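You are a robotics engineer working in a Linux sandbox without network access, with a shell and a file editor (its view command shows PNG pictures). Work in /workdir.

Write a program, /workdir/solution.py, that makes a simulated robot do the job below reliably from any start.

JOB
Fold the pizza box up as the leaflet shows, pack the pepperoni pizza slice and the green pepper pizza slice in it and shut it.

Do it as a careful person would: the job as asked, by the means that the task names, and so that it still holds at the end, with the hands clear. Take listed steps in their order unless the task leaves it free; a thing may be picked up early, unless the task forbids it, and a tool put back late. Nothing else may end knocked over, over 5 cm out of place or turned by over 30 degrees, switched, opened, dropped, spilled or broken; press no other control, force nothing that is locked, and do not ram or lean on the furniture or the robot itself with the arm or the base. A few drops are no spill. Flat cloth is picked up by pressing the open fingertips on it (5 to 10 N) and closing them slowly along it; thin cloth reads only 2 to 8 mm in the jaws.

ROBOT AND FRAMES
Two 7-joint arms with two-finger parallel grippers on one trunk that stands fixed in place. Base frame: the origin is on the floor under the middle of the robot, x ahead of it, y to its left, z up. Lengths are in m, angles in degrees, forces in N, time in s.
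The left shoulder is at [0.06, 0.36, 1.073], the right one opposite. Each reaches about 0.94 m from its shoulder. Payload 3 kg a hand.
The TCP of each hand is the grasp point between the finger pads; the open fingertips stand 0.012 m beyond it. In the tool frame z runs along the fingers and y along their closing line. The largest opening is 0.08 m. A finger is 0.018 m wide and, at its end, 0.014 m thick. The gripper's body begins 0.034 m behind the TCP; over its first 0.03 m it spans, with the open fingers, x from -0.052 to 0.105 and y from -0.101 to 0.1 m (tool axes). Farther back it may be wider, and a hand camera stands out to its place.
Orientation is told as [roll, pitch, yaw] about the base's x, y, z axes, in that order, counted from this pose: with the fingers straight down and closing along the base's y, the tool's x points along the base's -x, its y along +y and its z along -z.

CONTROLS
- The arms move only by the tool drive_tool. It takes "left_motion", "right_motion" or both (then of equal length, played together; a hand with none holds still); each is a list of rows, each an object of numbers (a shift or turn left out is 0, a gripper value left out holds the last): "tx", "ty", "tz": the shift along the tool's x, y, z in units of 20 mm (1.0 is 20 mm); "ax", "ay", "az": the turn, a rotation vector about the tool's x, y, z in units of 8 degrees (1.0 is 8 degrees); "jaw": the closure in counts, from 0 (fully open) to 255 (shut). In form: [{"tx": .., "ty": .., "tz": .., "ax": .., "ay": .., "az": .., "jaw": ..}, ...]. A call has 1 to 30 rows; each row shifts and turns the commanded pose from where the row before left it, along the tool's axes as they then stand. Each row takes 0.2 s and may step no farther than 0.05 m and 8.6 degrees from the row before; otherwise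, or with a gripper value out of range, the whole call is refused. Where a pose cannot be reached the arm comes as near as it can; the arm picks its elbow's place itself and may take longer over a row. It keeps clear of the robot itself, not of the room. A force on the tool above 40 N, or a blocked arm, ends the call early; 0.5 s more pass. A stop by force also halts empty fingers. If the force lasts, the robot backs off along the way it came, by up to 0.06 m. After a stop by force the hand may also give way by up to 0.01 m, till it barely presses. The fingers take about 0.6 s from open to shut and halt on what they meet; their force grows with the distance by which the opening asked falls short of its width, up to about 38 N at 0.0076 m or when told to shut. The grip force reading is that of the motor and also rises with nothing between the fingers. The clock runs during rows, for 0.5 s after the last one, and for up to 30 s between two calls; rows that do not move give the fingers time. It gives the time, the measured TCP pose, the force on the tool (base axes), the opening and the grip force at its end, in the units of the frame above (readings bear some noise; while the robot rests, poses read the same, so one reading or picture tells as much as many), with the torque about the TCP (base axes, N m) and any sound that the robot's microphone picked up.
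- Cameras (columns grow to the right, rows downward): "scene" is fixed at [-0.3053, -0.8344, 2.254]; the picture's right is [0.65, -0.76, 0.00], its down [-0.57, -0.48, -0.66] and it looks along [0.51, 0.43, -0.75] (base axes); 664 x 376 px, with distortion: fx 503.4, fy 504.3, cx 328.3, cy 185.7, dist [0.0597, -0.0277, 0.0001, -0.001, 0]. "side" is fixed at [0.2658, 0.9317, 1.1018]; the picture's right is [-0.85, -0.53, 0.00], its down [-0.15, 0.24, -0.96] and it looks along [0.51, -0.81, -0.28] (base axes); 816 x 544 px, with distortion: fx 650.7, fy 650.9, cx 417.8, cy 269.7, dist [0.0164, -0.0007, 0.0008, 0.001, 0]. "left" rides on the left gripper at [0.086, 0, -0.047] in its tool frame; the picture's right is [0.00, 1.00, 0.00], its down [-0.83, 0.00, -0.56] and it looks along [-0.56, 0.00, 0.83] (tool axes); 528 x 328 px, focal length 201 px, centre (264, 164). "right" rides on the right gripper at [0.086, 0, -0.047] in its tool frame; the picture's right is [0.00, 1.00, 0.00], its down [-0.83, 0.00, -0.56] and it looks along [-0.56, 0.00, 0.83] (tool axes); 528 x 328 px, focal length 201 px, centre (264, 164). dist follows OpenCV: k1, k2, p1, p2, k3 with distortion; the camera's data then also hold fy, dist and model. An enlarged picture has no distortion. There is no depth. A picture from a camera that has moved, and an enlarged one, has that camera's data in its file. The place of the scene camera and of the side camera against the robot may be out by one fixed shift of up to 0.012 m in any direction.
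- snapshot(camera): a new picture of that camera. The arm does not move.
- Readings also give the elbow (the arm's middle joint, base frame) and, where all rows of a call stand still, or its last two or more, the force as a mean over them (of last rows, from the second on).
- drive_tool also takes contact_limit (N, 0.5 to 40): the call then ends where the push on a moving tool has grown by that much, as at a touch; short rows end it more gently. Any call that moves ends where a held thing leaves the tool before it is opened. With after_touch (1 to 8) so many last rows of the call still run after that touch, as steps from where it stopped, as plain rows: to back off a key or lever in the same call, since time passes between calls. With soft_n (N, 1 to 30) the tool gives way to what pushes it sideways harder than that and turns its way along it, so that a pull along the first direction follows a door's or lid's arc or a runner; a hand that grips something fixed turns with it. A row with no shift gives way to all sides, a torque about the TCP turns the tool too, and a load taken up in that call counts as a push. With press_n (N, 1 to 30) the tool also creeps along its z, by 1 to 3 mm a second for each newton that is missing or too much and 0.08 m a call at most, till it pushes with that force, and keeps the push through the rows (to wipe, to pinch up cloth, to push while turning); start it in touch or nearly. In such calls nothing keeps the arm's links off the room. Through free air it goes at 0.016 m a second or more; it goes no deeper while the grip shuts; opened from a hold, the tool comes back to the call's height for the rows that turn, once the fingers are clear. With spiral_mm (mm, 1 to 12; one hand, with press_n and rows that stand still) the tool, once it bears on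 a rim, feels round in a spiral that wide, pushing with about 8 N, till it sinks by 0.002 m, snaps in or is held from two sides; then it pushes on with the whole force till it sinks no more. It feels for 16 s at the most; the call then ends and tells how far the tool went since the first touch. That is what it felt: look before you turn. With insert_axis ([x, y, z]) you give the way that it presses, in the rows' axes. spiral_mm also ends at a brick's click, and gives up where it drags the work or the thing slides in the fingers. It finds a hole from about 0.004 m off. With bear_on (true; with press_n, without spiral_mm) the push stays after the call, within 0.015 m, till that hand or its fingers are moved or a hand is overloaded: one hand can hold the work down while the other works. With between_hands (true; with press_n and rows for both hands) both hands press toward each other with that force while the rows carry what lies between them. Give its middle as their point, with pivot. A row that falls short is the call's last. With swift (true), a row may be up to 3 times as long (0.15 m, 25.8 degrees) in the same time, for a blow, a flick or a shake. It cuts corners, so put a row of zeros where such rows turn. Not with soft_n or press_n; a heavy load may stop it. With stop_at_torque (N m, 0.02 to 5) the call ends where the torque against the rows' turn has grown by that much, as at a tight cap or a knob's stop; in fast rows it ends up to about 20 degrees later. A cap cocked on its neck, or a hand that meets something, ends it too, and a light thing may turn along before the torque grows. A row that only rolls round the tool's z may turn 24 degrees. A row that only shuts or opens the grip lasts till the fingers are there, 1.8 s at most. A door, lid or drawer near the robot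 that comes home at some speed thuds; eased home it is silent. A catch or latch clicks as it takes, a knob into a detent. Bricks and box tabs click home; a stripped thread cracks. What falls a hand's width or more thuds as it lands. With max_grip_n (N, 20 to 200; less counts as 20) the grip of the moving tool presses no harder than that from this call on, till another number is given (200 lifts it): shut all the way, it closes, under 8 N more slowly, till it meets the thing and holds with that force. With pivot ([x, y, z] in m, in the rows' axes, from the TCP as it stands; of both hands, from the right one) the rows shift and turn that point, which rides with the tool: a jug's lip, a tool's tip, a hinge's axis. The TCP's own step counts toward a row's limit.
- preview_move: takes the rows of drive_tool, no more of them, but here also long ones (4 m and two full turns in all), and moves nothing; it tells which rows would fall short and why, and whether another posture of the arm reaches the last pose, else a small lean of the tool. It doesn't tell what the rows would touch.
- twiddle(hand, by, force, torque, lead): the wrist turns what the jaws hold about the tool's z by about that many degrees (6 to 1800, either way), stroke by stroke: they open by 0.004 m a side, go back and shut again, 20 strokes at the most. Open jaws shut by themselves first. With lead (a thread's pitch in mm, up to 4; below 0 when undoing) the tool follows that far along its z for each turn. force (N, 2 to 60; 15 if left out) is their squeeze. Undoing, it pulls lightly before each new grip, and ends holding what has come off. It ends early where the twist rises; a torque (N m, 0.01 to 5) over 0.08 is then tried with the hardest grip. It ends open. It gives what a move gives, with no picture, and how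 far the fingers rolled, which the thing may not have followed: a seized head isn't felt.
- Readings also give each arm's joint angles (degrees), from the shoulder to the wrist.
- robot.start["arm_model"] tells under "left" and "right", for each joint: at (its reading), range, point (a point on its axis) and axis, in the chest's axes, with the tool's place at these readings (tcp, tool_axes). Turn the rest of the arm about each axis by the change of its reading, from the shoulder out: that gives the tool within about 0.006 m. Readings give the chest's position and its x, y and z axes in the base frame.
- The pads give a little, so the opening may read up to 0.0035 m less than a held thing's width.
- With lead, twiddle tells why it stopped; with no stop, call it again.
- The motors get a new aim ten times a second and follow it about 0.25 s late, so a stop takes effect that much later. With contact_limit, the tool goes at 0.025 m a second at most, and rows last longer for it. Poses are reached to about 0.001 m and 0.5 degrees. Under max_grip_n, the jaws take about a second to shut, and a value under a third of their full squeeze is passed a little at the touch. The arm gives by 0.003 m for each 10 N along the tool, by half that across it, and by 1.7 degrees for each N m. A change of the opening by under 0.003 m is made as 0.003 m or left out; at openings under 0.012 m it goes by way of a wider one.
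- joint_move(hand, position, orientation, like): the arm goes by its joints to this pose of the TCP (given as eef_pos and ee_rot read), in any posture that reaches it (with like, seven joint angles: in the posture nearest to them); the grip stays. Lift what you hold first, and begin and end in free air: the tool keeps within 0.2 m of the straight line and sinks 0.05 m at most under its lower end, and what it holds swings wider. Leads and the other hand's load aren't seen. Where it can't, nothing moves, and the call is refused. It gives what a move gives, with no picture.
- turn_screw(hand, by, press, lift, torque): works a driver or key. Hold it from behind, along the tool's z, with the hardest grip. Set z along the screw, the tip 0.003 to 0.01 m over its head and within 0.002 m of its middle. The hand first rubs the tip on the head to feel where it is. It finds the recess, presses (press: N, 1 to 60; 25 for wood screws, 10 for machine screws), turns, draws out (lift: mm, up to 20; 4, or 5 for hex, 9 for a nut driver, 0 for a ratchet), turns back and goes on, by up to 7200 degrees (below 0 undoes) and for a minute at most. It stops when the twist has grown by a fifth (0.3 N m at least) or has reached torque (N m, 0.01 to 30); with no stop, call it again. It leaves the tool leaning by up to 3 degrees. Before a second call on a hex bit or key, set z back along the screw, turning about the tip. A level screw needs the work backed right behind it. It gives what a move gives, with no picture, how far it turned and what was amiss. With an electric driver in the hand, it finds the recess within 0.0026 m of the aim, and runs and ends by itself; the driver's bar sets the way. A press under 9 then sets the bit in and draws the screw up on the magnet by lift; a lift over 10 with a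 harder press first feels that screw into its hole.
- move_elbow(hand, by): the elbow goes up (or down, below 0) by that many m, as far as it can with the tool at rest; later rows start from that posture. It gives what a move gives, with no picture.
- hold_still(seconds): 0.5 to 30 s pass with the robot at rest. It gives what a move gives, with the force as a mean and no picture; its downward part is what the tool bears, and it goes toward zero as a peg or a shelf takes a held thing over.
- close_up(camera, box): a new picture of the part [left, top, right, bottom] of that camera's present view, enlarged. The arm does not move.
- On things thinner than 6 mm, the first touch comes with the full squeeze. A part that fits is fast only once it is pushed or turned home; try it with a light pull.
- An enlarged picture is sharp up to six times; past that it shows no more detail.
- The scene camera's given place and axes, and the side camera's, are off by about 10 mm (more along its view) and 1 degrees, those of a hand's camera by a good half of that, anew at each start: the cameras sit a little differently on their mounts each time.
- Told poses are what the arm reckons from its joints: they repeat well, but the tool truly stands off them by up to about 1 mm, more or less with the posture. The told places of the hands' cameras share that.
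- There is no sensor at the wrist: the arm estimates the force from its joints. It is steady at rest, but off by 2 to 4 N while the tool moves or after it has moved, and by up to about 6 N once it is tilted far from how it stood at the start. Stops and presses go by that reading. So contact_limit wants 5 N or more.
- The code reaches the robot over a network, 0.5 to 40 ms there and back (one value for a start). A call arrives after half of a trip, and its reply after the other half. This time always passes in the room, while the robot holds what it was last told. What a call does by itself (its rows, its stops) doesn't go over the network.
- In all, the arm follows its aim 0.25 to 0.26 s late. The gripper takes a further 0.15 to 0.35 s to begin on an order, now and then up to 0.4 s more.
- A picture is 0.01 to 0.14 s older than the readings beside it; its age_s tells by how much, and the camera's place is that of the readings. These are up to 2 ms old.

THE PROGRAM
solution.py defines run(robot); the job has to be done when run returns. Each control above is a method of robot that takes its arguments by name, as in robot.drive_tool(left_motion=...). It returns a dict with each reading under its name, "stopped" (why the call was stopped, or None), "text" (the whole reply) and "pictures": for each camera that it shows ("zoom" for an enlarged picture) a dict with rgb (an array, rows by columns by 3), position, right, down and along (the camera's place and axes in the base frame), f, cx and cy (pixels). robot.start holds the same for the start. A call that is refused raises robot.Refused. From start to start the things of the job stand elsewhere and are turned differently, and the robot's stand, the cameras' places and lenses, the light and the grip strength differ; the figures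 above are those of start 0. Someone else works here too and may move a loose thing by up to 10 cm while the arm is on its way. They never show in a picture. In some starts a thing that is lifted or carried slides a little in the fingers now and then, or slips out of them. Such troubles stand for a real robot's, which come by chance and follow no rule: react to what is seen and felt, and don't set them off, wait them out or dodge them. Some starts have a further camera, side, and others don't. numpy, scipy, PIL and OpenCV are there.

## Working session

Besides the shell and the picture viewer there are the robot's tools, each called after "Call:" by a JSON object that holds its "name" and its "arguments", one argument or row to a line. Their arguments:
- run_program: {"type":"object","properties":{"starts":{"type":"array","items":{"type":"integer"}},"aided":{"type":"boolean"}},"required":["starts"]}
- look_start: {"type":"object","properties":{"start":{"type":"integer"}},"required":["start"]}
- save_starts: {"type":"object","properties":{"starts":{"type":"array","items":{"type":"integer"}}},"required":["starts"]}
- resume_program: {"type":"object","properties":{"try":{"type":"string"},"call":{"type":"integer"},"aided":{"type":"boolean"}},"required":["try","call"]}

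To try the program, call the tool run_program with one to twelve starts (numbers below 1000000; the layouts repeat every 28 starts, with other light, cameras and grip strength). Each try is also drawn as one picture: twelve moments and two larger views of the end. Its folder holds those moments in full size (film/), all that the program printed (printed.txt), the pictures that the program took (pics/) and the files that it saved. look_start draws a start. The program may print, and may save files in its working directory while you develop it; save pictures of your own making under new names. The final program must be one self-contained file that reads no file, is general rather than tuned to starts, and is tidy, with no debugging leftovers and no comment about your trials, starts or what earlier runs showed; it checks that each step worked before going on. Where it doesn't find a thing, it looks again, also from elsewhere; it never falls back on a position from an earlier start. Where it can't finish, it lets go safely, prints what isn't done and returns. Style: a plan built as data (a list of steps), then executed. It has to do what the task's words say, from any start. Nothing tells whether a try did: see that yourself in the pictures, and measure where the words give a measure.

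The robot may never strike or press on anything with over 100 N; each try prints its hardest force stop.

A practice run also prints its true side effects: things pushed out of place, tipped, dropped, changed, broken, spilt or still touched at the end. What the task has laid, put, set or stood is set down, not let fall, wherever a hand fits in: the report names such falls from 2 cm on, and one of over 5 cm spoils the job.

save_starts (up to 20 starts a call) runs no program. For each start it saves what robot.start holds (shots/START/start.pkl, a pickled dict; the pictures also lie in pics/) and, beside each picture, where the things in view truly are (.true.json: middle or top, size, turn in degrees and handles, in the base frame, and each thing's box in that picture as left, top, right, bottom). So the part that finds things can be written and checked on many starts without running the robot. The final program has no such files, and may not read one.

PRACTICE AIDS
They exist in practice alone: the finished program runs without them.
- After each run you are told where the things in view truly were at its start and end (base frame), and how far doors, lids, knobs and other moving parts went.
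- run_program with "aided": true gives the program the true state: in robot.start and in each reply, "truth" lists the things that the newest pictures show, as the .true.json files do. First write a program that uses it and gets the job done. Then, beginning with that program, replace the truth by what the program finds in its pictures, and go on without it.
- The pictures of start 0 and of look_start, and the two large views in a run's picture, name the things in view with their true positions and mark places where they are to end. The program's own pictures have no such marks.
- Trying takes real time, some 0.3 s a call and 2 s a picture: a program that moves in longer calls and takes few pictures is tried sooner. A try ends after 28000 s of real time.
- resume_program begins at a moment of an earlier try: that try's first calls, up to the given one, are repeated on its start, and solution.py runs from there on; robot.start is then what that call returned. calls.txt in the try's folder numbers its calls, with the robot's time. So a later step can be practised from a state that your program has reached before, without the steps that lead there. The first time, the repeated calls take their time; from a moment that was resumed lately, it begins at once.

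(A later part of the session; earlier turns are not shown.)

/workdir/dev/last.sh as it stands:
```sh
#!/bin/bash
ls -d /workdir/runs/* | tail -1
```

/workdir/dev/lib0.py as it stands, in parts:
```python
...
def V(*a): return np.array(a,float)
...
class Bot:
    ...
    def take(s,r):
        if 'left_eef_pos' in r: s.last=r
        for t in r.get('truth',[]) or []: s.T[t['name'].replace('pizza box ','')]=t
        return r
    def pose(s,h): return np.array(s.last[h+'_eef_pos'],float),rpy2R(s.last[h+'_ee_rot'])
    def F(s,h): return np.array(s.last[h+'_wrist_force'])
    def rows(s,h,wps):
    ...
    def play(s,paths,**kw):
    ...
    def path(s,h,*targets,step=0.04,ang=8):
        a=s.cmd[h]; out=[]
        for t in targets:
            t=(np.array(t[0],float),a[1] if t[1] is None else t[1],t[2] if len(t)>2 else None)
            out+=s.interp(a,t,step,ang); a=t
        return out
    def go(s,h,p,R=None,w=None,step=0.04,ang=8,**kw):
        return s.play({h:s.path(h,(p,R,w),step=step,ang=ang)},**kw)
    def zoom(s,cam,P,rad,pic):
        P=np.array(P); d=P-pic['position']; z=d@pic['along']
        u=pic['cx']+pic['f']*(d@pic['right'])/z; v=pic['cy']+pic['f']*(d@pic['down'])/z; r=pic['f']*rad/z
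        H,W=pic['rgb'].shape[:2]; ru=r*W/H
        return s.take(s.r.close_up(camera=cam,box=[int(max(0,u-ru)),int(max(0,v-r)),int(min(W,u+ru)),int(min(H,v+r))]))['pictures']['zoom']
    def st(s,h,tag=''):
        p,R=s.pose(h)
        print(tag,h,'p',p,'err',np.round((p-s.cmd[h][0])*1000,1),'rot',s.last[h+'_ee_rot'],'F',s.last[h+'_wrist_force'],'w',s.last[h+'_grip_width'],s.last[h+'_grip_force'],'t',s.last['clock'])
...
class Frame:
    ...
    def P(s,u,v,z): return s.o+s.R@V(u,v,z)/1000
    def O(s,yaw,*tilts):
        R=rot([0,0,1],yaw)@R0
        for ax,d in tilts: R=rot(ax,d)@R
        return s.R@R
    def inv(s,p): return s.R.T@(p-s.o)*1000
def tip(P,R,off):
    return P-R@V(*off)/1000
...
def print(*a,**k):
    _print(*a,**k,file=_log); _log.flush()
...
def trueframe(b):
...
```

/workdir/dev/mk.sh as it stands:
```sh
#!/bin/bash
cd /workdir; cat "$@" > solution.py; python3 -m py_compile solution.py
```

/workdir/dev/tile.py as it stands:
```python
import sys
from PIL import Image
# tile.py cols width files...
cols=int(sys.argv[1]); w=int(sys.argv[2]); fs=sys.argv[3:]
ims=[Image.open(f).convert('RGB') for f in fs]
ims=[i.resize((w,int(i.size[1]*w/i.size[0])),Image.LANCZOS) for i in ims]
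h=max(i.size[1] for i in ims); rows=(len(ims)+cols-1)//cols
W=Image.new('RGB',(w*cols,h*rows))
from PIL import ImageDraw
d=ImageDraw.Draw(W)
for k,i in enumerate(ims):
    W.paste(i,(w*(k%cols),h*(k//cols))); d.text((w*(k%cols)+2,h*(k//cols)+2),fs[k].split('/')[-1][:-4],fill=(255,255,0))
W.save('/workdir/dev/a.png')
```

```bash
cd /workdir; ls runs/003_start1/pics runs/004_start1/pics runs/005_start1/pics 2>/dev/null | grep png | head -40; ls pics; cat dev/e2.py | head -60
```

```text
000_left.png
000_right.png
000_scene.png
000_side.png
001_zoom.png
002_zoom.png
003_zoom.png
000_left.png
000_right.png
000_scene.png
000_side.png
003_left.png
004_zoom.png
006_left.png
007_zoom.png
010_left.png
011_zoom.png
013_side.png
015_zoom.png
017_zoom.png
020_zoom.png
000_left.png
000_right.png
000_scene.png
000_side.png
015_zoom.png
018_zoom.png
020_zoom.png
022_zoom.png
024_zoom.png
027_zoom.png
029_zoom.png
032_zoom.png
def run(robot):
    b=Bot(robot); sc=robot.start['pictures']['scene']
    B=Frame((0.6422,0.0872),-2.9)
    Rl=B.O(-90,(W,-5))
    Rr=B.O(90,(U,25))
    b.play({'left':b.path('left',(B.P(-100,200,200),Rl,0.08)),'right':b.path('right',(B.P(0,-20,150),Rr,0.08))})
    def look(tag):
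        b.zoom('scene',B.P(-50,0,30),0.15,sc); print(tag,b.T['pizza box']['centre'],b.T['left side']['now'])
    for name,Rl,off,w,pen,side in [('xface',B.O(-180,(W,0)),(9,0,12),0.01,7,0),('outer6',B.O(-90,(W,-6)),(0,19,12),0.01,8,0),('pad',B.O(-90,(W,-3.5)),(0,-40,12),0.08,8,0)]:
        b.go('right',B.P(0,-20,25))
        b.go('right',B.P(0,-20,19),step=0.003)
        b.go('right',B.P(0,-20,7),step=0.001); b.st('right')
        look(name); B=trueframe(b); v=75
        b.go('left',tip(B.P(-146,v,50),Rl,off),Rl,w)
        b.go('left',tip(B.P(-146,v,5),Rl,off),step=0.02)
        z0=-0.5
        b.go('left',tip(B.P(-146,v,z0),Rl,off),step=0.001)
        b.go('left',tip(B.P(-139.5+pen,v,z0),Rl,off),step=0.002); b.st('left'); b.st('right')
        L=48-pen
        b.play({'left':[(tip(B.P(-91.5-L*np.cos(t),v,z0+L*np.sin(t)),Rl,off),Rl) for t in np.radians([5,12,20,30,40,50])]}); b.st('left')
        look('up')
        if b.T['left side']['now']>10:
            for th in (60,75,90):
                t=np.radians(th)
                b.go('left',tip(B.P(-91.5-L*np.cos(t),v,30),Rl,off),step=0.005); b.st('left',th)
                look(th)
        b.go('left',tip(B.P(-165,v,35),Rl,off),step=0.01); b.st('right')
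        look('rel')
        if b.T['left side']['now']>3: break
    robot.hold_still(seconds=10)
    look('later'); b.st('right')
```

```bash
cd /workdir; python3 dev/tile.py 2 700 runs/003_start1/pics/00[123]_zoom.png runs/004_start1/pics/004_zoom.png runs/004_start1/pics/007_zoom.png runs/004_start1/pics/011_zoom.png
```

```text
(no output)
```

View /workdir/dev/a.png

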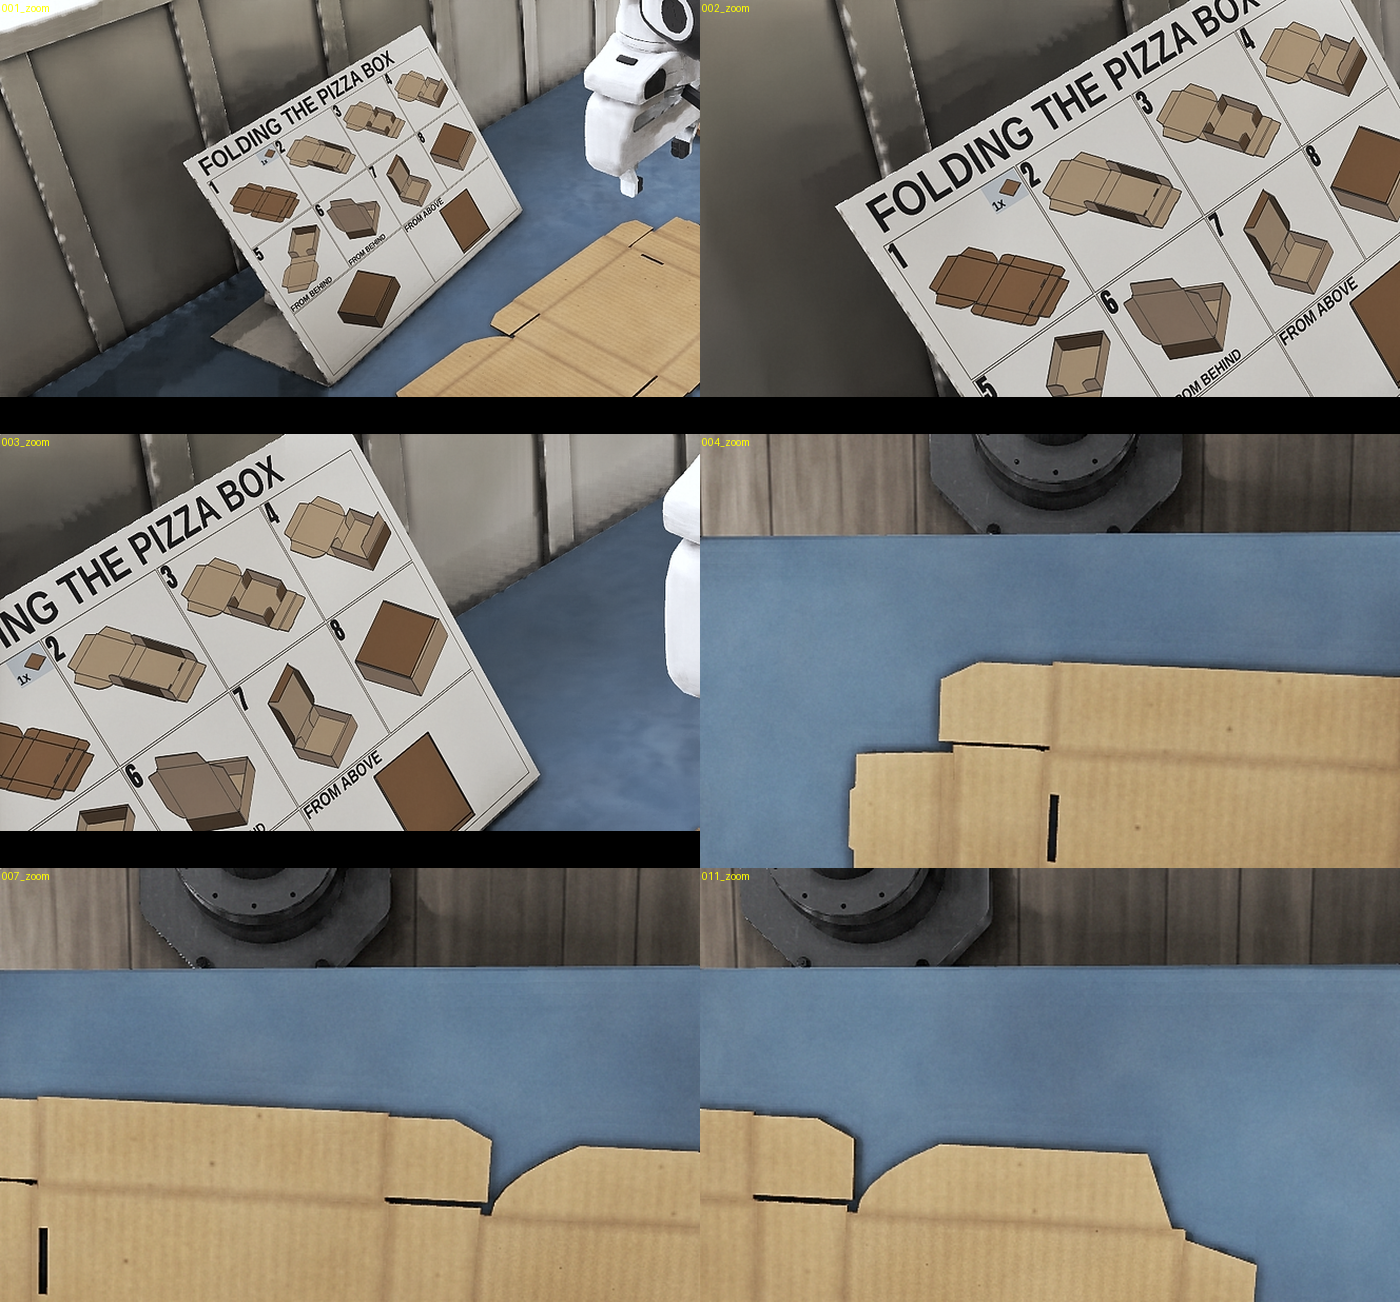

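```bash
cd /workdir; for r in 016 017; do echo == $r; cat runs/${r}_start1/log.txt | cut -c1-220; cat runs/${r}_start1/printed.txt | tail -5; done; ls runs/017_start1/pics | grep png; python3 -c "import mujoco" ; which gcc g++ cc
```

```text
== 016
start [0.531, 0.084, 0.741] -4.0 0 0.1
 left p [0.3953 0.1638 0.8296] err [-0.2  0.8  0.2] rot [27.9, 0.0, -93.9] F [-0.7, -1.5, 0.2] w 0.08 0.1 t 42.9
 left p [0.405  0.1635 0.7592] err [-0.4  1.2 -0.2] rot [28.0, 0.0, -93.9] F [-0.6, 0.5, 0.9] w 0.08 0.1 t 43.8
 left p [0.4306 0.1617 0.7596] err [0.2 1.  0.2] rot [27.8, 0.0, -93.8] F [-1.5, -0.5, -0.2] w 0.08 0.1 t 44.9
(0, array([-3.3,  1.7, -4.6]), array([-1.1,  1.3, -0.9])) [0.532, 0.084, 0.741] -4.0 0 10.0
(5, array([-4.3,  1.7, -5.1]), array([-1.2,  1.2, -1.6])) [0.532, 0.084, 0.741] -4.0 0 12.8
(10, array([-3.6,  1.2, -5.5]), array([-1.4,  1. , -1.3])) [0.532, 0.084, 0.741] -4.0 0 15.3
(20, array([-3.4, -0.1, -5.8]), array([-1.3,  1.2, -2. ])) [0.533, 0.084, 0.741] -4.0 0 21.7
(30, array([-3.1,  2.3, -4.6]), array([-1.2,  1.2, -1.4])) [0.533, 0.084, 0.741] -4.0 0 30.5
(10, array([-3.3,  1.9, -0.1]), array([-1.3,  0.4, -0.5])) [0.533, 0.084, 0.741] -4.0 0 15.6
(-5, array([ 0.6, -0.7,  0.8]), array([ 0.3,  1.5, -0.8])) [0.533, 0.084, 0.741] -4.0 0 10.6
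(30, array([-2.9, -0.8, -4.7]), array([-0.7,  0.8, -1.1])) [0.533, 0.084, 0.741] -4.0 0 31.2
(45, array([-4.3, -0.6, -4.2]), array([-1. ,  0.9, -1.3])) [0.533, 0.084, 0.741] -4.0 0 43.2
(60, array([-3.6,  0. , -4.2]), array([-0.9,  0.7, -0.6])) [0.533, 0.084, 0.741] -4.0 0 56.5
(30, array([-1. , -2.1,  0.4]), array([-0.1,  0.8, -0.2])) [0.533, 0.084, 0.741] -4.0 0 32.6
(0, array([-1.5, -1.2, -0.1]), array([ 0.4,  0.9, -0.2])) [0.533, 0.084, 0.741] -4.0 0 25.6
(60, array([-5.2,  1.7, -3.2]), array([-1.2,  1.1, -0.6])) [0.533, 0.084, 0.741] -4.0 0 55.9
(75, array([-7.1,  1.9, -0.5]), array([-2.4,  1. , -0.3])) [0.533, 0.084, 0.741] -4.0 0 68.0
(90, array([-8.9,  0.6,  1.7]), array([-3. ,  0.8,  0.1])) [0.533, 0.084, 0.741] -4.0 0 80.9
(60, array([-2.3,  0.4, -2. ]), array([ 0.1,  0.5, -0.2])) [0.533, 0.084, 0.741] -4.0 0 57.4
(30, array([-0.6, -0.4,  0.5]), array([0.3, 1.2, 0.1])) [0.533, 0.084, 0.741] -4.0 0 39.2
(90, array([-7.4,  0.3,  1.4]), array([-2.9,  0.7,  0. ])) [0.533, 0.084, 0.741] -4.0 0 80.9
(90, array([-6.3,  1.4, -1.1])) [0.535, 0.083, 0.741] -5.0 0 81.4
(60, array([-1.3,  0.8,  1. ])) [0.535, 0.083, 0.741] -5.0 0 59.7
(110, array([-12.9,   3.2,   4.9])) [0.542, 0.077, 0.741] -9.0 0 78.9
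(90, array([-0.6, -1.9, -1.2])) [0.542, 0.077, 0.741] -9.0 0 68.0
(60, array([ 0.6, -0.2, -0.6])) [0.542, 0.077, 0.741] -9.0 0 44.4
(130, array([-0.6,  0. ,  1. ])) [0.542, 0.077, 0.741] -9.0 0 44.4
(100, array([ 0.5, -0.7, -0.2])) [0.542, 0.077, 0.741] -9.0 0 44.4
(70, array([0.6, 0.1, 0.9])) [0.542, 0.077, 0.741] -9.0 0 44.4
later [0.541, 0.078, 0.741] -9.0 0 44.3
 right p [0.5342 0.0833 0.7568] err [ 4.  -0.6  0. ] rot [-0.1, -25.3, 86.0] F [6.5, -0.7, 12.7] w 0.0792 0.1 t 86.3
== 017
 right p [0.5313 0.0193 0.7572] err [-0.2 -0.2  5.9] rot [-19.1, 0.5, 176.1] F [-7.2, -6.2, 31.6] w 0.0094 0.0 t 47.2
(60, array([-3.1, -0.3, -4.6]), array([-1.2,  1.1, -0.9])) [0.534, 0.085, 0.743] -5.0 1 55.4
(20, array([-0.5, -2.1,  0.2]), array([0.2, 1.1, 0.3])) [0.534, 0.085, 0.741] -5.0 0 28.3
(60, array([-5. , -1. , -3.4]), array([-1.5,  1.2, -1.5])) [0.535, 0.086, 0.742] -5.0 0 59.1
(20, array([ 0. , -1.2, -0.6]), array([0. , 1.3, 0.5])) [0.537, 0.086, 0.741] -6.0 0 33.3
(90, array([-3. ,  1. , -1.2]), array([-1. ,  1.8, -0.6])) [0.537, 0.086, 0.741] -6.0 0 87.8
(35, array([-1.8, -0.8, -0.3]), array([-0.6,  0.5, -0.4])) [0.537, 0.086, 0.741] -6.0 0 42.5
(90, array([-3. ,  0.7, -2.1]), array([-1.2,  1. , -0.7])) [0.537, 0.086, 0.741] -6.0 0 88.4
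(35, array([-0.3,  0. ,  0.6]), array([-0.3, -0. ,  0.3])) [0.537, 0.086, 0.741] -6.0 0 44.8
(110, array([-3.8,  1.7,  1. ]), array([-1.6,  1.1, -0.3])) [0.537, 0.086, 0.741] -6.0 0 106.7
(45, array([-1.3,  0.1, -0.2]), array([ 0.8,  0.6, -0.4])) [0.538, 0.086, 0.741] -6.0 0 52.5
(130, array([-4.8,  1.1,  2.9]), array([-0.9,  1.4,  0.6])) [0.538, 0.086, 0.741] -7.0 0 134.7
(55, array([-0.2, -0.8, -0.1]), array([0.6, 0.3, 0.1])) [0.538, 0.086, 0.741] -7.0 0 67.9
(150, array([-11.7,   2.7,  12.2]), array([-3.1,  1.3,  3.6])) [0.539, 0.086, 0.741] -7.0 0 145.4
(65, array([ 0.8,  0.6, -0.5]), array([0.7, 0.4, 0.3])) [0.539, 0.086, 0.741] -7.0 0 76.4
(170, array([-11.1,   3.7,  17. ]), array([-2.7,  1. ,  5.6])) [0.54, 0.086, 0.741] -8.0 0 160.9
(70, array([-0.9,  0.3, -0.5]), array([-1. ,  0.8, -0.2])) [0.54, 0.086, 0.741] -8.0 0 85.6
(180, array([-15.5,   6.4,  32. ]), array([-3.3,  1. , 11.5])) [0.541, 0.085, 0.741] -8.0 0 162.2
(70, array([-1. ,  0.3, -0.8]), array([-0.3,  0.7,  0.5])) [0.541, 0.085, 0.741] -8.0 0 91.1
later [0.541, 0.085, 0.741] -8.0 0 91.1
 right p [0.535  0.0208 0.7573] err [3.5 1.3 6. ] rot [-19.5, 1.0, 176.2] F [1.9, -1.4, 27.7] w 0.0082 0.2 t 141.7
037_scene.png
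048_zoom.png
051_zoom.png
053_zoom.png
057_zoom.png
059_zoom.png
062_zoom.png
064_zoom.png
067_zoom.png
069_zoom.png
072_zoom.png
074_zoom.png
077_zoom.png
079_zoom.png
082_zoom.png
084_zoom.png
087_zoom.png
089_zoom.png
092_zoom.png
095_zoom.pngwhich: no gcc in (/usr/local/sbin:/usr/local/bin:/usr/sbin:/usr/bin:/sbin:/bin)
which: no g++ in (/usr/local/sbin:/usr/local/bin:/usr/sbin:/usr/bin:/sbin:/bin)
which: no cc in (/usr/local/sbin:/usr/local/bin:/usr/sbin:/usr/bin:/sbin:/bin)
```

```bash
cd /workdir; cat > dev/lib1.py <<'E'
class X(Bot):
    def __init__(s,robot):
        super().__init__(robot)
        s.cams={}
        for c in ('scene','side'):
            try: s.cams[c]=s.take(robot.snapshot(camera=c))['pictures'][c]
            except Exception as e: pass
        s.B=trueframe(s); s.k=0
    def look(s,tag,P=(0,0,30),rad=0.16,cams=('scene',)):
        for c in cams:
            if c not in s.cams: continue
            z=s.zoom(c,s.B.P(*P),rad,s.cams[c])
            s.k+=1; Image.fromarray(z['rgb']).save('v%02d_%s.png'%(s.k,str(tag).replace(' ','')))
        s.B=trueframe(s)
        print('LOOK',tag,np.round(s.B.o[:2],4),round(s.B.yaw,1),'tilt',s.T['pizza box']['tilt'],s.T['pizza box']['centre'][2],{k.replace('left ','L').replace('right ','R').replace('front ','f').replace('back ','b'):round(t['now']) for k,t in s.T.items() if 'now' in t and abs(t['now'])>1.5},'FL',s.F('left'),'FR',s.F('right'))
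    def press(s,h,P,R,off,w,N,hover=25):
        s.go(h,tip(P+V(0,0,hover/1000),R,off),R,w)
        f0=s.F(h)[2]
        s.go(h,tip(P+V(0,0,0.002),R,off),step=0.008)
        s.go(h,tip(P-V(0,0,N/3.3/1000),R,off),step=0.001)
        f=s.F(h)[2]-f0
        if abs(f-N)>3: s.go(h,s.cmd[h][0]-V(0,0,(N-f)/3.3/1000),step=0.001)
        s.st(h,'press %.1f'%f)
def low(R,w):
    # tool offset (mm) of the middle of the lowest fingertip edge
    c=[V(x,y,12) for x in(-9,0,9) for y in(-w*500-14,0,w*500+14)]
    z=np.array([(R@q)[2] for q in c]); return np.mean([q for q,k in zip(c,z) if k<z.min()+0.05],0)
E
cat > dev/e6.py <<'E'
def run(robot):
    b=X(robot); B=b.B
    Rr=B.O(180,(U,20))
    b.play({'left':b.path('left',(B.P(-100,150,200),B.O(-90),0.08)),'right':b.path('right',(B.P(0,-60,150),Rr,0.01))})
    for s,pen,top in((-1,11,160),(1,11,160)):
        B=b.B
        Rr=B.O(180,(U,20))
        b.press('right',B.P(0,-55,3),Rr,low(Rr,0.01),0.01,20)
        b.look('hold'); B=b.B
        d=3.5; v=70
        Rl=B.O(-90,(W,s*d)); off=(0,s*40,12)
        b.go('left',tip(B.P(s*146,v,70),Rl,off),Rl,0.08)
        b.go('left',tip(B.P(s*146,v,5),Rl,off),step=0.02)
        z0=0.3
        b.go('left',tip(B.P(s*146,v,z0),Rl,off),step=0.001); b.st('left')
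        b.go('left',tip(B.P(s*(139.5-pen),v,z0),Rl,off),step=0.002); b.st('left'); b.st('right')
        L=48-pen
        b.play({'left':[(tip(B.P(s*(91.5+L*np.cos(t)+3*t),v,z0+48*np.sin(t)),Rl,off),Rl) for t in np.radians([4,10,18,28,38,48])]}); b.st('left')
        b.look('up')
        name='left side' if s<0 else 'right side'
        if b.T[name]['now']>15:
            B=b.B
            def at(th,L=40):
                t=np.radians(th); R=B.O(-90)
                off=(0,s*(40+14*np.clip((th-110)/40,0,0.5)),12)
                return tip(B.P(s*(91.5+L*np.cos(t)+1.5*np.sin(t)),v,1.5+L*np.sin(t)-1.5*np.cos(t)),R,off),R
            b.play({'left':[(tip(B.P(s*(91.5+33-6*k),v,33),Rl,off),Rl) for k in range(1,6)]}); b.look('90')
            b.play({'left':[at(t) for t in np.linspace(90,135,8)]}); b.look('135')
            b.play({'left':[at(t) for t in np.linspace(135,150,4)]}); b.look('150')
            b.play({'left':[at(t) for t in np.linspace(150,170,4)]}); b.look('170')
            b.play({'left':[at(t) for t in np.linspace(170,65,12)]}); b.look('back')
        b.go('left',b.cmd['left'][0]+V(s*0.015,0,0.07))
        b.go('right',b.cmd['right'][0]+V(0,0,0.02))
        b.look('rel')
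E
dev/mk.sh dev/lib0.py dev/lib1.py dev/e6.py
```

```text
(no output)
```

Call:
{"name": "run_program", "arguments": {
  "starts": [1],
  "aided": true
}}

```text
start 1: the program ran to its end; ended at 38 s after 31 calls; force stops 0; side effects: none; picture: runs/019_start1/film.png
truly, at the start (base frame, m): pizza box middle [0.642, 0.087, 0.741], turned -3.0 degrees; pepperoni pizza slice middle [0.618, -0.292, 0.761], turned -115.0 degrees; pizza box inside top [0.642, 0.088, 0.743], turned -3.0 degrees; green pepper pizza slice middle [0.759, -0.367, 0.761], turned -120.0 degrees; pizza box left back ear middle [0.532, 0.212, 0.741], turned to 0.0 degrees (shut 90.0, open 0.0); pizza box back wall middle [0.648, 0.207, 0.741], turned to -0.0 degrees (shut 90.0, open 0.0); pizza box left side middle [0.526, 0.092, 0.741], turned to 0.0 degrees (shut 90.0, open 0.0); pizza box left lid wing middle [0.548, 0.331, 0.741], turned to 0.0 degrees (shut 90.0, open 0.0); pizza box lid middle [0.653, 0.323, 0.741], turned to 0.0 degrees (shut 90.0, open 0.0); pizza box right back ear middle [0.763, 0.201, 0.741], turned to 0.0 degrees (shut 90.0, open 0.0); pizza box right side middle [0.757, 0.081, 0.741], turned to 0.0 degrees (shut 90.0, open 0.0); pizza box left front ear middle [0.521, -0.03, 0.741], turned to -0.0 degrees (shut 90.0, open 0.0); serving board middle [0.688, -0.329, 0.746], turned -118.0 degrees; pizza box front wall middle [0.636, -0.034, 0.741], turned to -0.0 degrees (shut 90.0, open 0.0); pizza box wall top middle [0.635, -0.061, 0.741], turned to -0.0 degrees (shut 90.0, open 0.0); pizza box right lid wing middle [0.759, 0.321, 0.741], turned to 0.0 degrees (shut 90.0, open 0.0)
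truly, at the end (base frame, m): pizza box middle [0.647, 0.086, 0.742], turned -4.0 degrees; pepperoni pizza slice middle [0.618, -0.292, 0.761], turned -115.0 degrees; pizza box inside top [0.647, 0.088, 0.743], turned -4.0 degrees; green pepper pizza slice middle [0.759, -0.367, 0.761], turned -120.0 degrees; pizza box front wall middle [0.639, -0.034, 0.742], turned to 0.0 degrees (shut 90.0, open 0.0); pizza box wall top middle [0.637, -0.061, 0.742], turned to -0.0 degrees (shut 90.0, open 0.0); pizza box right side middle [0.762, 0.079, 0.742], turned to 0.0 degrees (shut 90.0, open 0.0); pizza box left side middle [0.531, 0.094, 0.742], turned to 0.7 degrees (shut 90.0, open 0.0); pizza box right back ear middle [0.77, 0.199, 0.742], turned to 0.0 degrees (shut 90.0, open 0.0); pizza box inner wall middle [0.636, -0.088, 0.742], turned to -0.0 degrees (shut 90.0, open 0.0); pizza box right front ear middle [0.754, -0.043, 0.742], turned to 0.0 degrees (shut 90.0, open 0.0); pizza box left front ear middle [0.524, -0.028, 0.742], turned to 0.0 degrees (shut 90.0, open 0.0); pizza box back wall middle [0.654, 0.207, 0.742], turned to -0.0 degrees (shut 90.0, open 0.0); pizza box left back ear middle [0.539, 0.214, 0.742], turned to 0.0 degrees (shut 90.0, open 0.0); pizza box right lid wing middle [0.767, 0.319, 0.742], turned to 0.0 degrees (shut 90.0, open 0.0); pizza box lid middle [0.662, 0.322, 0.741], turned to 0.0 degrees (shut 90.0, open 0.0)
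truly, parts that move: pizza box left back ear turns from 90 (shut) to 0 (open) degrees: 0 at the start, 0 to 0 on the way, 0 at the end; pizza box back wall turns from 90 (shut) to 0 (open) degrees: -0 at the start, -0 to -0 on the way, -0 at the end; pizza box left side turns from 90 (shut) to 0 (open) degrees: 0 at the start, 0 to 0.8 on the way, 0.7 at the end; pizza box left lid wing turns from 90 (shut) to 0 (open) degrees: 0 at the start, 0 to 0 on the way, 0 at the end; pizza box lid turns from 90 (shut) to 0 (open) degrees: 0 at the start, 0 to 0 on the way, 0 at the end; pizza box right back ear turns from 90 (shut) to 0 (open) degrees: 0 at the start, 0 to 0 on the way, 0 at the end; pizza box right side turns from 90 (shut) to 0 (open) degrees: 0 at the start, 0 to 0 on the way, 0 at the end; pizza box left front ear turns from 90 (shut) to 0 (open) degrees: -0 at the start, -0 to -0 on the way, 0 at the end
```

```bash
cd /workdir; cat $(dev/last.sh)/log.txt | cut -c1-230
```

```text
press 8.7 right p [0.6397 0.046  0.7586] err [-0.2  0.6  7.3] rot [-19.8, 0.0, 176.9] F [-4.2, -1.6, 13.6] w 0.0094 0.0 t 11.1
LOOK hold [0.6424 0.0866] -2.7 tilt 0 0.741 {} FL [ 0.2 -0.4  0.2] FR [-4.2 -1.6 13.6]
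 left p [0.5382 0.162  0.7549] err [-0.9  0.4  0.2] rot [3.3, 0.0, -92.7] F [-0.4, -0.9, -0.3] w 0.08 0.1 t 15.6
 left p [0.5526 0.1617 0.7542] err [-3.9  0.9 -0.5] rot [2.7, 0.1, -93.0] F [-8.9, 2.3, 2.7] w 0.08 0.4 t 17.9
 right p [0.6427 0.0449 0.759 ] err [ 2.8 -0.5  7.7] rot [-19.8, 0.4, 176.8] F [2.6, -1.4, 10.1] w 0.0094 0.2 t 17.9
 left p [0.5652 0.1608 0.7905] err [-1.1  0.5  0.1] rot [3.4, 0.0, -92.7] F [-0.2, -0.1, 0.0] w 0.08 0.1 t 19.7
LOOK up [0.6488 0.0854] -4.6 tilt 0 0.741 {} FL [-0.2 -0.1  0. ] FR [ 3.6 -1.1 10.1]
LOOK rel [0.6474 0.0856] -4.6 tilt 0 0.742 {} FL [ 0.4 -0.1 -0.4] FR [ 2.   1.4 -0.2]
press 7.4 right p [0.6441 0.0452 0.7587] err [-0.   0.7  7.8] rot [-19.8, -0.1, 175.5] F [-3.5, -0.7, 13.9] w 0.0097 0.2 t 27.0
LOOK hold [0.648 0.086] -4.6 tilt 0 0.741 {} FL [0.7 0.1 0. ] FR [-3.5 -0.7 13.9]
 left p [0.7594 0.1477 0.7556] err [-0.7  0.5  0.9] rot [-3.5, 0.2, -94.3] F [1.1, -0.6, 0.7] w 0.08 0.0 t 31.8
 left p [0.7434 0.1484 0.7567] err [ 0.8 -0.2  2. ] rot [-3.1, 0.1, -94.2] F [3.7, -0.3, 3.9] w 0.08 0.1 t 34.1
 right p [0.644  0.0461 0.7588] err [-0.1  1.6  7.9] rot [-19.8, 0.0, 175.5] F [-3.4, 0.9, 12.9] w 0.0094 0.0 t 34.1
 left p [0.7324 0.1496 0.7912] err [-0.5  0.2  0.8] rot [-3.5, 0.1, -94.3] F [0.7, 0.5, 1.7] w 0.08 0.1 t 35.8
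LOOK up [0.647 0.087] -3.7 tilt 0 0.741 {} FL [0.7 0.5 1.7] FR [-2.8  1.2 12.4]
LOOK rel [0.6468 0.0864] -3.5 tilt 0 0.742 {} FL [ 0.  -1.3  0.1] FR [ 0.3  0.4 -1. ]
```

```bash
cd /workdir; sed -i 's#N/3.3/1000#N/2.0/1000#; s#(N-f)/3.3/1000#(N-f)/2.0/1000#' dev/lib1.py; cat > dev/e7.py <<'E'
def run(robot):
    b=X(robot); B=b.B
    Rr=B.O(180)
    b.play({'left':b.path('left',(B.P(-100,200,200),B.O(-90),0.01)),'right':b.path('right',(B.P(0,-60,150),Rr,0.01))})
    for s in(-1,1):
      for name,yaw,d,off,w,pen in (('xface',0,0,(9*s,0,12),0.02,9),('outer',-90,2,(0,-19*s,12),0.01,11),('xface',0,-3,(9*s,0,12),0.02,13)):
        B=b.B
        Rr=B.O(180,(U,10))
        b.press('right',B.P(-s*30,-10,3),Rr,low(Rr,0.01),0.01,23)
        b.look('hold'); B=b.B
        v=0
        Rl=B.O(yaw,(W,s*d))
        b.go('left',tip(B.P(s*150,150,120),Rl,off),Rl,w)
        b.go('left',tip(B.P(s*146,v,60),Rl,off),Rl,w)
        b.go('left',tip(B.P(s*146,v,5),Rl,off),step=0.02); b.st('left')
        z0=-1.5
        b.go('left',tip(B.P(s*146,v,z0),Rl,off),step=0.001); b.st('left')
        b.go('left',tip(B.P(s*(139.5-pen),v,z0),Rl,off),step=0.0015); b.st('left'); b.st('right')
        L=48-pen
        b.play({'left':[(tip(B.P(s*(91.5+L*np.cos(t)+3*t),v,z0+48*np.sin(t)),Rl,off),Rl) for t in np.radians([4,10,18,28,38,48])]}); b.st('left')
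        b.look('up'+name)
        b.go('left',b.cmd['left'][0]+V(s*0.03,0,0.01))
        b.go('left',b.cmd['left'][0]+V(0,0.1,0.07))
        b.go('right',b.cmd['right'][0]+V(0,0,0.02))
        b.look('rel')
        if b.T['left side' if s<0 else 'right side']['now']>5: break
      b.go('left',B.P(-s*150,200,150))
E
dev/mk.sh dev/lib0.py dev/lib1.py dev/e7.py
```

```text
(no output)
```

Call:
{"name": "run_program", "arguments": {
  "starts": [1],
  "aided": true
}}

```text
start 1: the program ran to its end; ended at 150 s after 101 calls; force stops 0; side effects: none; picture: runs/020_start1/film.png
truly, at the start (base frame, m): pizza box middle [0.642, 0.087, 0.741], turned -3.0 degrees; pepperoni pizza slice middle [0.618, -0.292, 0.761], turned -115.0 degrees; pizza box inside top [0.642, 0.088, 0.743], turned -3.0 degrees; green pepper pizza slice middle [0.759, -0.367, 0.761], turned -120.0 degrees; pizza box left back ear middle [0.532, 0.212, 0.741], turned to 0.0 degrees (shut 90.0, open 0.0); pizza box back wall middle [0.648, 0.207, 0.741], turned to -0.0 degrees (shut 90.0, open 0.0); pizza box left side middle [0.526, 0.092, 0.741], turned to 0.0 degrees (shut 90.0, open 0.0); pizza box left lid wing middle [0.548, 0.331, 0.741], turned to 0.0 degrees (shut 90.0, open 0.0); pizza box lid middle [0.653, 0.323, 0.741], turned to 0.0 degrees (shut 90.0, open 0.0); pizza box right back ear middle [0.763, 0.201, 0.741], turned to 0.0 degrees (shut 90.0, open 0.0); pizza box right side middle [0.757, 0.081, 0.741], turned to 0.0 degrees (shut 90.0, open 0.0); pizza box left front ear middle [0.521, -0.03, 0.741], turned to -0.0 degrees (shut 90.0, open 0.0); serving board middle [0.688, -0.329, 0.746], turned -118.0 degrees; pizza box front wall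 middle [0.636, -0.034, 0.741], turned to -0.0 degrees (shut 90.0, open 0.0); pizza box wall top middle [0.635, -0.061, 0.741], turned to -0.0 degrees (shut 90.0, open 0.0); pizza box right lid wing middle [0.759, 0.321, 0.741], turned to 0.0 degrees (shut 90.0, open 0.0)
truly, at the end (base frame, m): pizza box middle [0.643, 0.086, 0.742], turned -3.0 degrees; pepperoni pizza slice middle [0.618, -0.292, 0.761], turned -115.0 degrees; pizza box inside top [0.643, 0.088, 0.743], turned -3.0 degrees; green pepper pizza slice middle [0.759, -0.367, 0.761], turned -120.0 degrees; pizza box left side middle [0.528, 0.093, 0.742], turned to 0.1 degrees (shut 90.0, open 0.0); pizza box back wall middle [0.65, 0.207, 0.742], turned to -0.0 degrees (shut 90.0, open 0.0); pizza box front wall middle [0.637, -0.034, 0.742], turned to 0.0 degrees (shut 90.0, open 0.0); pizza box left back ear middle [0.534, 0.213, 0.742], turned to 0.0 degrees (shut 90.0, open 0.0); pizza box right side middle [0.759, 0.08, 0.742], turned to 0.0 degrees (shut 90.0, open 0.0); pizza box left front ear middle [0.521, -0.03, 0.742], turned to 0.0 degrees (shut 90.0, open 0.0); pizza box wall top middle [0.635, -0.062, 0.742], turned to -0.0 degrees (shut 90.0, open 0.0); pizza box left lid wing middle [0.55, 0.331, 0.742], turned to 0.0 degrees (shut 90.0, open 0.0); pizza box inner wall middle [0.634, -0.089, 0.742], turned to -0.0 degrees (shut 90.0, open 0.0); pizza box right back ear middle [0.765, 0.2, 0.742], turned to 0.0 degrees (shut 90.0, open 0.0); pizza box right front ear middle [0.752, -0.042, 0.742], turned to -0.0 degrees (shut 90.0, open 0.0); pizza box lid middle [0.656, 0.322, 0.741], turned to 0.0 degrees (shut 90.0, open 0.0)
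truly, parts that move: pizza box left back ear turns from 90 (shut) to 0 (open) degrees: 0 at the start, 0 to 0 on the way, 0 at the end; pizza box back wall turns from 90 (shut) to 0 (open) degrees: -0 at the start, -0 to -0 on the way, -0 at the end; pizza box left side turns from 90 (shut) to 0 (open) degrees: 0 at the start, 0 to 0.1 on the way, 0.1 at the end; pizza box left lid wing turns from 90 (shut) to 0 (open) degrees: 0 at the start, 0 to 0 on the way, 0 at the end; pizza box lid turns from 90 (shut) to 0 (open) degrees: 0 at the start, 0 to 0 on the way, 0 at the end; pizza box right back ear turns from 90 (shut) to 0 (open) degrees: 0 at the start, 0 to 0 on the way, 0 at the end; pizza box right side turns from 90 (shut) to 0 (open) degrees: 0 at the start, 0 to 0 on the way, 0 at the end; pizza box left front ear turns from 90 (shut) to 0 (open) degrees: -0 at the start, -0 to -0 on the way, 0 at the end
```

```bash
cd /workdir; cat $(dev/last.sh)/log.txt | cut -c1-200
```

```text
press 13.8 right p [0.6728 0.0926 0.7556] err [ 0.5  0.9 13.6] rot [-9.6, 0.5, 177.0] F [-7.9, -2.4, 20.2] w 0.0097 0.1 t 12.6
LOOK hold [0.6424 0.0866] -2.7 tilt 0 0.741 {} FL [ 0.7 -1.3  0.4] FR [-7.9 -2.4 20.2]
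 left p [0.4891 0.1721 0.7875] err [ 1.5 78.1 30.5] rot [0.0, 0.1, -2.8] F [0.7, 0.4, 0.7] w 0.0203 0.1 t 18.7
 left p [0.4888 0.1724 0.7819] err [ 1.2 78.4 31.4] rot [0.0, 0.0, -2.8] F [1.2, 0.2, 1.3] w 0.0203 0.1 t 20.6
 left p [0.5045 0.1718 0.7811] err [ 1.4 78.5 30.6] rot [0.0, 0.0, -2.8] F [-0.3, 0.3, 0.8] w 0.0203 0.1 t 23.3
 right p [0.6732 0.0927 0.7554] err [ 0.9  1.  13.4] rot [-9.6, 0.6, 177.0] F [-6.0, -2.9, 20.1] w 0.0097 0.9 t 23.3
 left p [0.5068 0.1711 0.8005] err [-6.6 78.3 14.3] rot [0.0, 0.0, -2.8] F [-0.1, 0.1, 0.4] w 0.0203 0.1 t 24.8
LOOK upxface [0.6426 0.0866] -2.7 tilt 0 0.741 {} FL [-0.1  0.1  0.4] FR [-5.6 -2.8 20. ]
LOOK rel [0.642  0.0864] -2.9 tilt 0 0.741 {} FL [-0.4  0.3  0.4] FR [ 0.8  0.8 -1.5]
press 11.6 right p [0.6727 0.0919 0.7555] err [ 0.4  0.4 14.6] rot [-9.6, 0.5, 176.9] F [-6.8, -2.5, 19.8] w 0.0097 0.2 t 35.6
LOOK hold [0.6424 0.0864] -2.7 tilt 0 0.741 {} FL [-0.4  0.2  0.4] FR [-6.8 -2.5 19.8]
 left p [0.4713 0.1718 0.7707] err [-5.9 77.5 14.4] rot [2.0, 0.0, -92.8] F [-0.5, -0.5, 0.4] w 0.0101 0.0 t 41.4
 left p [0.4716 0.1725 0.7647] err [-5.6 78.2 14.9] rot [2.0, -0.1, -92.8] F [-0.7, -1.2, 0.7] w 0.0101 0.0 t 43.3
 left p [0.4892 0.1711 0.7639] err [-5.5 77.6 14.1] rot [2.0, 0.0, -92.8] F [-0.5, -0.5, -0.3] w 0.0101 0.1 t 46.2
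 right p [0.6732 0.0921 0.7555] err [ 0.9  0.6 14.6] rot [-9.6, 0.6, 176.9] F [-5.2, -1.8, 19.6] w 0.0097 0.1 t 46.2
 left p [0.4991 0.1713 0.8   ] err [-5.3 78.3 14.5] rot [2.0, 0.0, -92.8] F [-0.6, -0.8, -0.7] w 0.0101 0.0 t 47.9
LOOK upouter [0.6426 0.0866] -2.7 tilt 0 0.741 {} FL [-0.6 -0.8 -0.7] FR [-5.2 -1.4 19.8]
LOOK rel [0.642  0.0862] -3.1 tilt 0 0.742 {} FL [ 0.4  0.  -0.5] FR [-0.3  0.9 -0.1]
press 11.0 right p [0.6727 0.0904 0.7556] err [ 0.4 -0.8 15. ] rot [-9.8, 0.3, 176.9] F [-5.8, -1.7, 19.4] w 0.0101 1.1 t 58.2
LOOK hold [0.6428 0.0864] -2.9 tilt 0 0.741 {} FL [ 0.4 -0.2 -0.3] FR [-5.8 -1.7 19.4]
 left p [0.483  0.1723 0.7718] err [-5.6 78.1 14.3] rot [0.0, 2.9, -3.0] F [0.3, -0.8, 0.6] w 0.0203 0.1 t 64.6
 left p [0.4826 0.1727 0.7655] err [-6.  78.5 14.5] rot [0.0, 2.9, -2.9] F [0.0, -1.2, 0.3] w 0.0203 0.1 t 66.5
 left p [0.5021 0.1721 0.7658] err [-6.  78.9 14.8] rot [0.0, 2.9, -2.9] F [0.0, 0.2, 0.5] w 0.0203 0.1 t 69.9
 right p [0.6735 0.0909 0.7554] err [ 1.2 -0.3 14.8] rot [-9.9, 0.4, 176.9] F [-4.0, -0.7, 19.0] w 0.0097 0.2 t 69.9
 left p [0.5076 0.1715 0.7949] err [-9.6 78.7  8.3] rot [0.0, 2.9, -2.9] F [0.2, -0.7, -0.5] w 0.0203 0.1 t 71.6
LOOK upxface [0.6432 0.0866] -2.9 tilt 0 0.741 {} FL [ 0.2 -0.7 -0.5] FR [-3.8 -0.5 18.7]
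LOOK rel [0.6428 0.0864] -2.9 tilt 0 0.741 {} FL [ 0.8 -0.7  0. ] FR [-0.2  2.2 -2.7]
press 12.9 right p [0.6134 0.0935 0.7555] err [ 0.2 -1.  13.9] rot [-9.9, 0.2, 177.0] F [-3.2, -1.5, 20.2] w 0.0097 0.1 t 85.0
LOOK hold [0.6432 0.0866] -2.9 tilt 0 0.741 {} FL [-0.6 -0.7 -0.4] FR [-3.2 -1.5 20.2]
 left p [0.7888 0.1571 0.765 ] err [-9.2 78.3  8. ] rot [-0.1, -0.1, -2.8] F [-0.4, 0.6, 0.2] w 0.0203 0.1 t 89.6
 left p [0.7884 0.1568 0.759 ] err [-9.6 78.   8.5] rot [-0.1, -0.1, -2.8] F [0.4, 0.7, 0.5] w 0.0203 0.1 t 92.3
 left p [0.7729 0.1574 0.7577] err [-9.6 77.8  7.2] rot [-0.1, -0.1, -2.8] F [0.8, 0.0, 0.0] w 0.0203 0.0 t 95.0
 right p [0.6137 0.0936 0.7555] err [ 0.5 -0.9 13.9] rot [-9.9, 0.3, 176.9] F [-2.9, -0.2, 20.0] w 0.0094 0.0 t 95.0
 left p [0.7625 0.1591 0.7941] err [-9.6 79.   7.9] rot [-0.1, -0.2, -2.8] F [-0.4, -0.8, -1.4] w 0.0203 0.0 t 96.7
LOOK upxface [0.6432 0.0866] -2.9 tilt 0 0.741 {} FL [-0.4 -0.8 -1.4] FR [-2.5 -1.  20.1]
LOOK rel [0.6432 0.0864] -2.9 tilt 0 0.742 {} FL [-0.7 -1.7 -0.3] FR [ 1.   2.6 -1.5]
press 8.9 right p [0.6136 0.0935 0.7556] err [ 0. -1. 16.] rot [-9.8, 0.3, 177.0] F [-5.1, -2.5, 21.8] w 0.0097 0.2 t 107.2
LOOK hold [0.6432 0.0866] -2.9 tilt 0 0.741 {} FL [-0.4 -1.6 -0.1] FR [-5.1 -2.5 21.8]
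 left p [0.7987 0.1571 0.7649] err [-9.7 78.9  8.6] rot [-2.0, 0.1, -93.0] F [0.5, 1.0, 0.2] w 0.0101 0.0 t 112.8
 left p [0.7976 0.1568 0.7579] err [-10.8  78.6   8.1] rot [-2.0, 0.1, -93.0] F [0.0, 0.7, 0.1] w 0.0101 0.0 t 114.8
 left p [0.7805 0.1581 0.758 ] err [-10.4  79.    8.2] rot [-2.0, 0.1, -93.0] F [0.0, -0.3, -0.4] w 0.0101 0.1 t 117.7
 right p [0.6141 0.0938 0.7556] err [ 0.5 -0.7 16. ] rot [-9.8, 0.3, 177.0] F [-3.9, -2.3, 21.1] w 0.0097 0.0 t 117.7
 left p [0.7709 0.1588 0.7934] err [-10.3  79.2   7.9] rot [-1.9, 0.1, -93.0] F [0.0, -0.9, -0.3] w 0.0101 0.0 t 119.4
LOOK upouter [0.6438 0.0868] -3.0 tilt 0 0.741 {} FL [ 0.  -0.9 -0.3] FR [-3.8 -2.3 21.3]
LOOK rel [0.643  0.0864] -2.9 tilt 0 0.741 {} FL [-0.9 -0.5 -0.1] FR [ 0.5  0.6 -0.3]
press 8.3 right p [0.6137 0.0926 0.7556] err [ 0.3 -1.9 16.3] rot [-9.8, 0.3, 176.9] F [-6.6, -4.4, 22.7] w 0.0101 0.7 t 130.0
LOOK hold [0.6432 0.0866] -2.9 tilt 0 0.741 {} FL [-0.8 -0.5  0.1] FR [-6.6 -4.4 22.7]
 left p [0.7867 0.1577 0.7649] err [-10.7  78.9   7.4] rot [0.0, -3.0, -2.9] F [0.1, 0.7, -0.1] w 0.0203 0.1 t 137.3
 left p [0.787  0.1576 0.7591] err [-10.4  78.8   8.1] rot [0.1, -3.0, -2.9] F [-0.1, -0.4, 0.3] w 0.0203 0.0 t 139.4
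 left p [0.7681 0.1594 0.7597] err [-9.8 79.6  8.7] rot [0.0, -3.0, -2.9] F [0.1, -0.3, -0.6] w 0.0203 0.1 t 142.7
 right p [0.6142 0.0929 0.7556] err [ 0.8 -1.6 16.3] rot [-9.8, 0.3, 176.9] F [-5.7, -3.8, 22.1] w 0.0097 0.1 t 142.7
 left p [0.7583 0.159  0.7949] err [-10.5  78.8   8.3] rot [0.0, -3.0, -2.9] F [0.0, 0.4, 0.3] w 0.0203 0.0 t 144.6
LOOK upxface [0.6438 0.0868] -3.0 tilt 0 0.741 {} FL [0.  0.4 0.3] FR [-5.4 -3.7 22. ]
LOOK rel [0.6432 0.0862] -3.0 tilt 0 0.742 {} FL [-0.4  0.4 -0.7] FR [-0.1  1.  -0.5]
```

```bash
cd /workdir; cat > dev/e8.py <<'E'
def run(robot):
    b=Bot(robot); B=Frame((0.62,0.0),0,0.80)
    first=True
    def probe(tag,Rr,Rl,start,end=(0,0,0)):
        nonlocal first
        b.go('left',B.P(0,330,50))
        b.play({'left':b.path('left',(B.P(0,330,50),Rl,0.01)),'right':b.path('right',(B.P(0,0,0),Rr,0.01))})
        b.go('left',B.P(start[0],330,start[2])); b.go('left',B.P(*start))
        e=np.linalg.norm(b.pose('left')[0]-b.cmd['left'][0])
        pth=b.path('left',(B.P(*end),Rl),step=0.0105)[:30]
        r=robot.preview_move(left_motion=b.rows('left',pth))
        print(tag,'e %.3f'%e,r['text'][:420] if first else r['text'][:260]); 
        if first: print(list(r.keys()))
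        import re
        print('   rows',[np.round(B.inv(p[0])).tolist() for p in pth[:2]])
        if first:
            r=b.play({'left':pth}); print(r['text'][:600]); print(r['stopped'],B.inv(b.pose('left')[0])); b.cmd['left']=b.pose('left')
        first=False
        b.go('left',B.P(start[0],330,start[2]))
    probe('par',B.O(90),B.O(-90),(0,300,0))
    probe('par camin',B.O(-90),B.O(90),(0,300,0))
    probe('end',B.O(0),B.O(0),(0,300,0))
    probe('T',B.O(180),B.O(-90),(0,300,0))
    probe('par20',B.O(90,(U,20)),B.O(-90,(U,-20)),(0,300,0))
    probe('par high',B.O(90),B.O(-90),(0,300,60),(0,0,60))
    probe('side',B.O(0),B.O(-180),(-250,0,0))
    probe('side far',B.O(180),B.O(0),(200,150,0))
E
dev/mk.sh dev/lib0.py dev/lib1.py dev/e8.py
```

```text
(no output)
```

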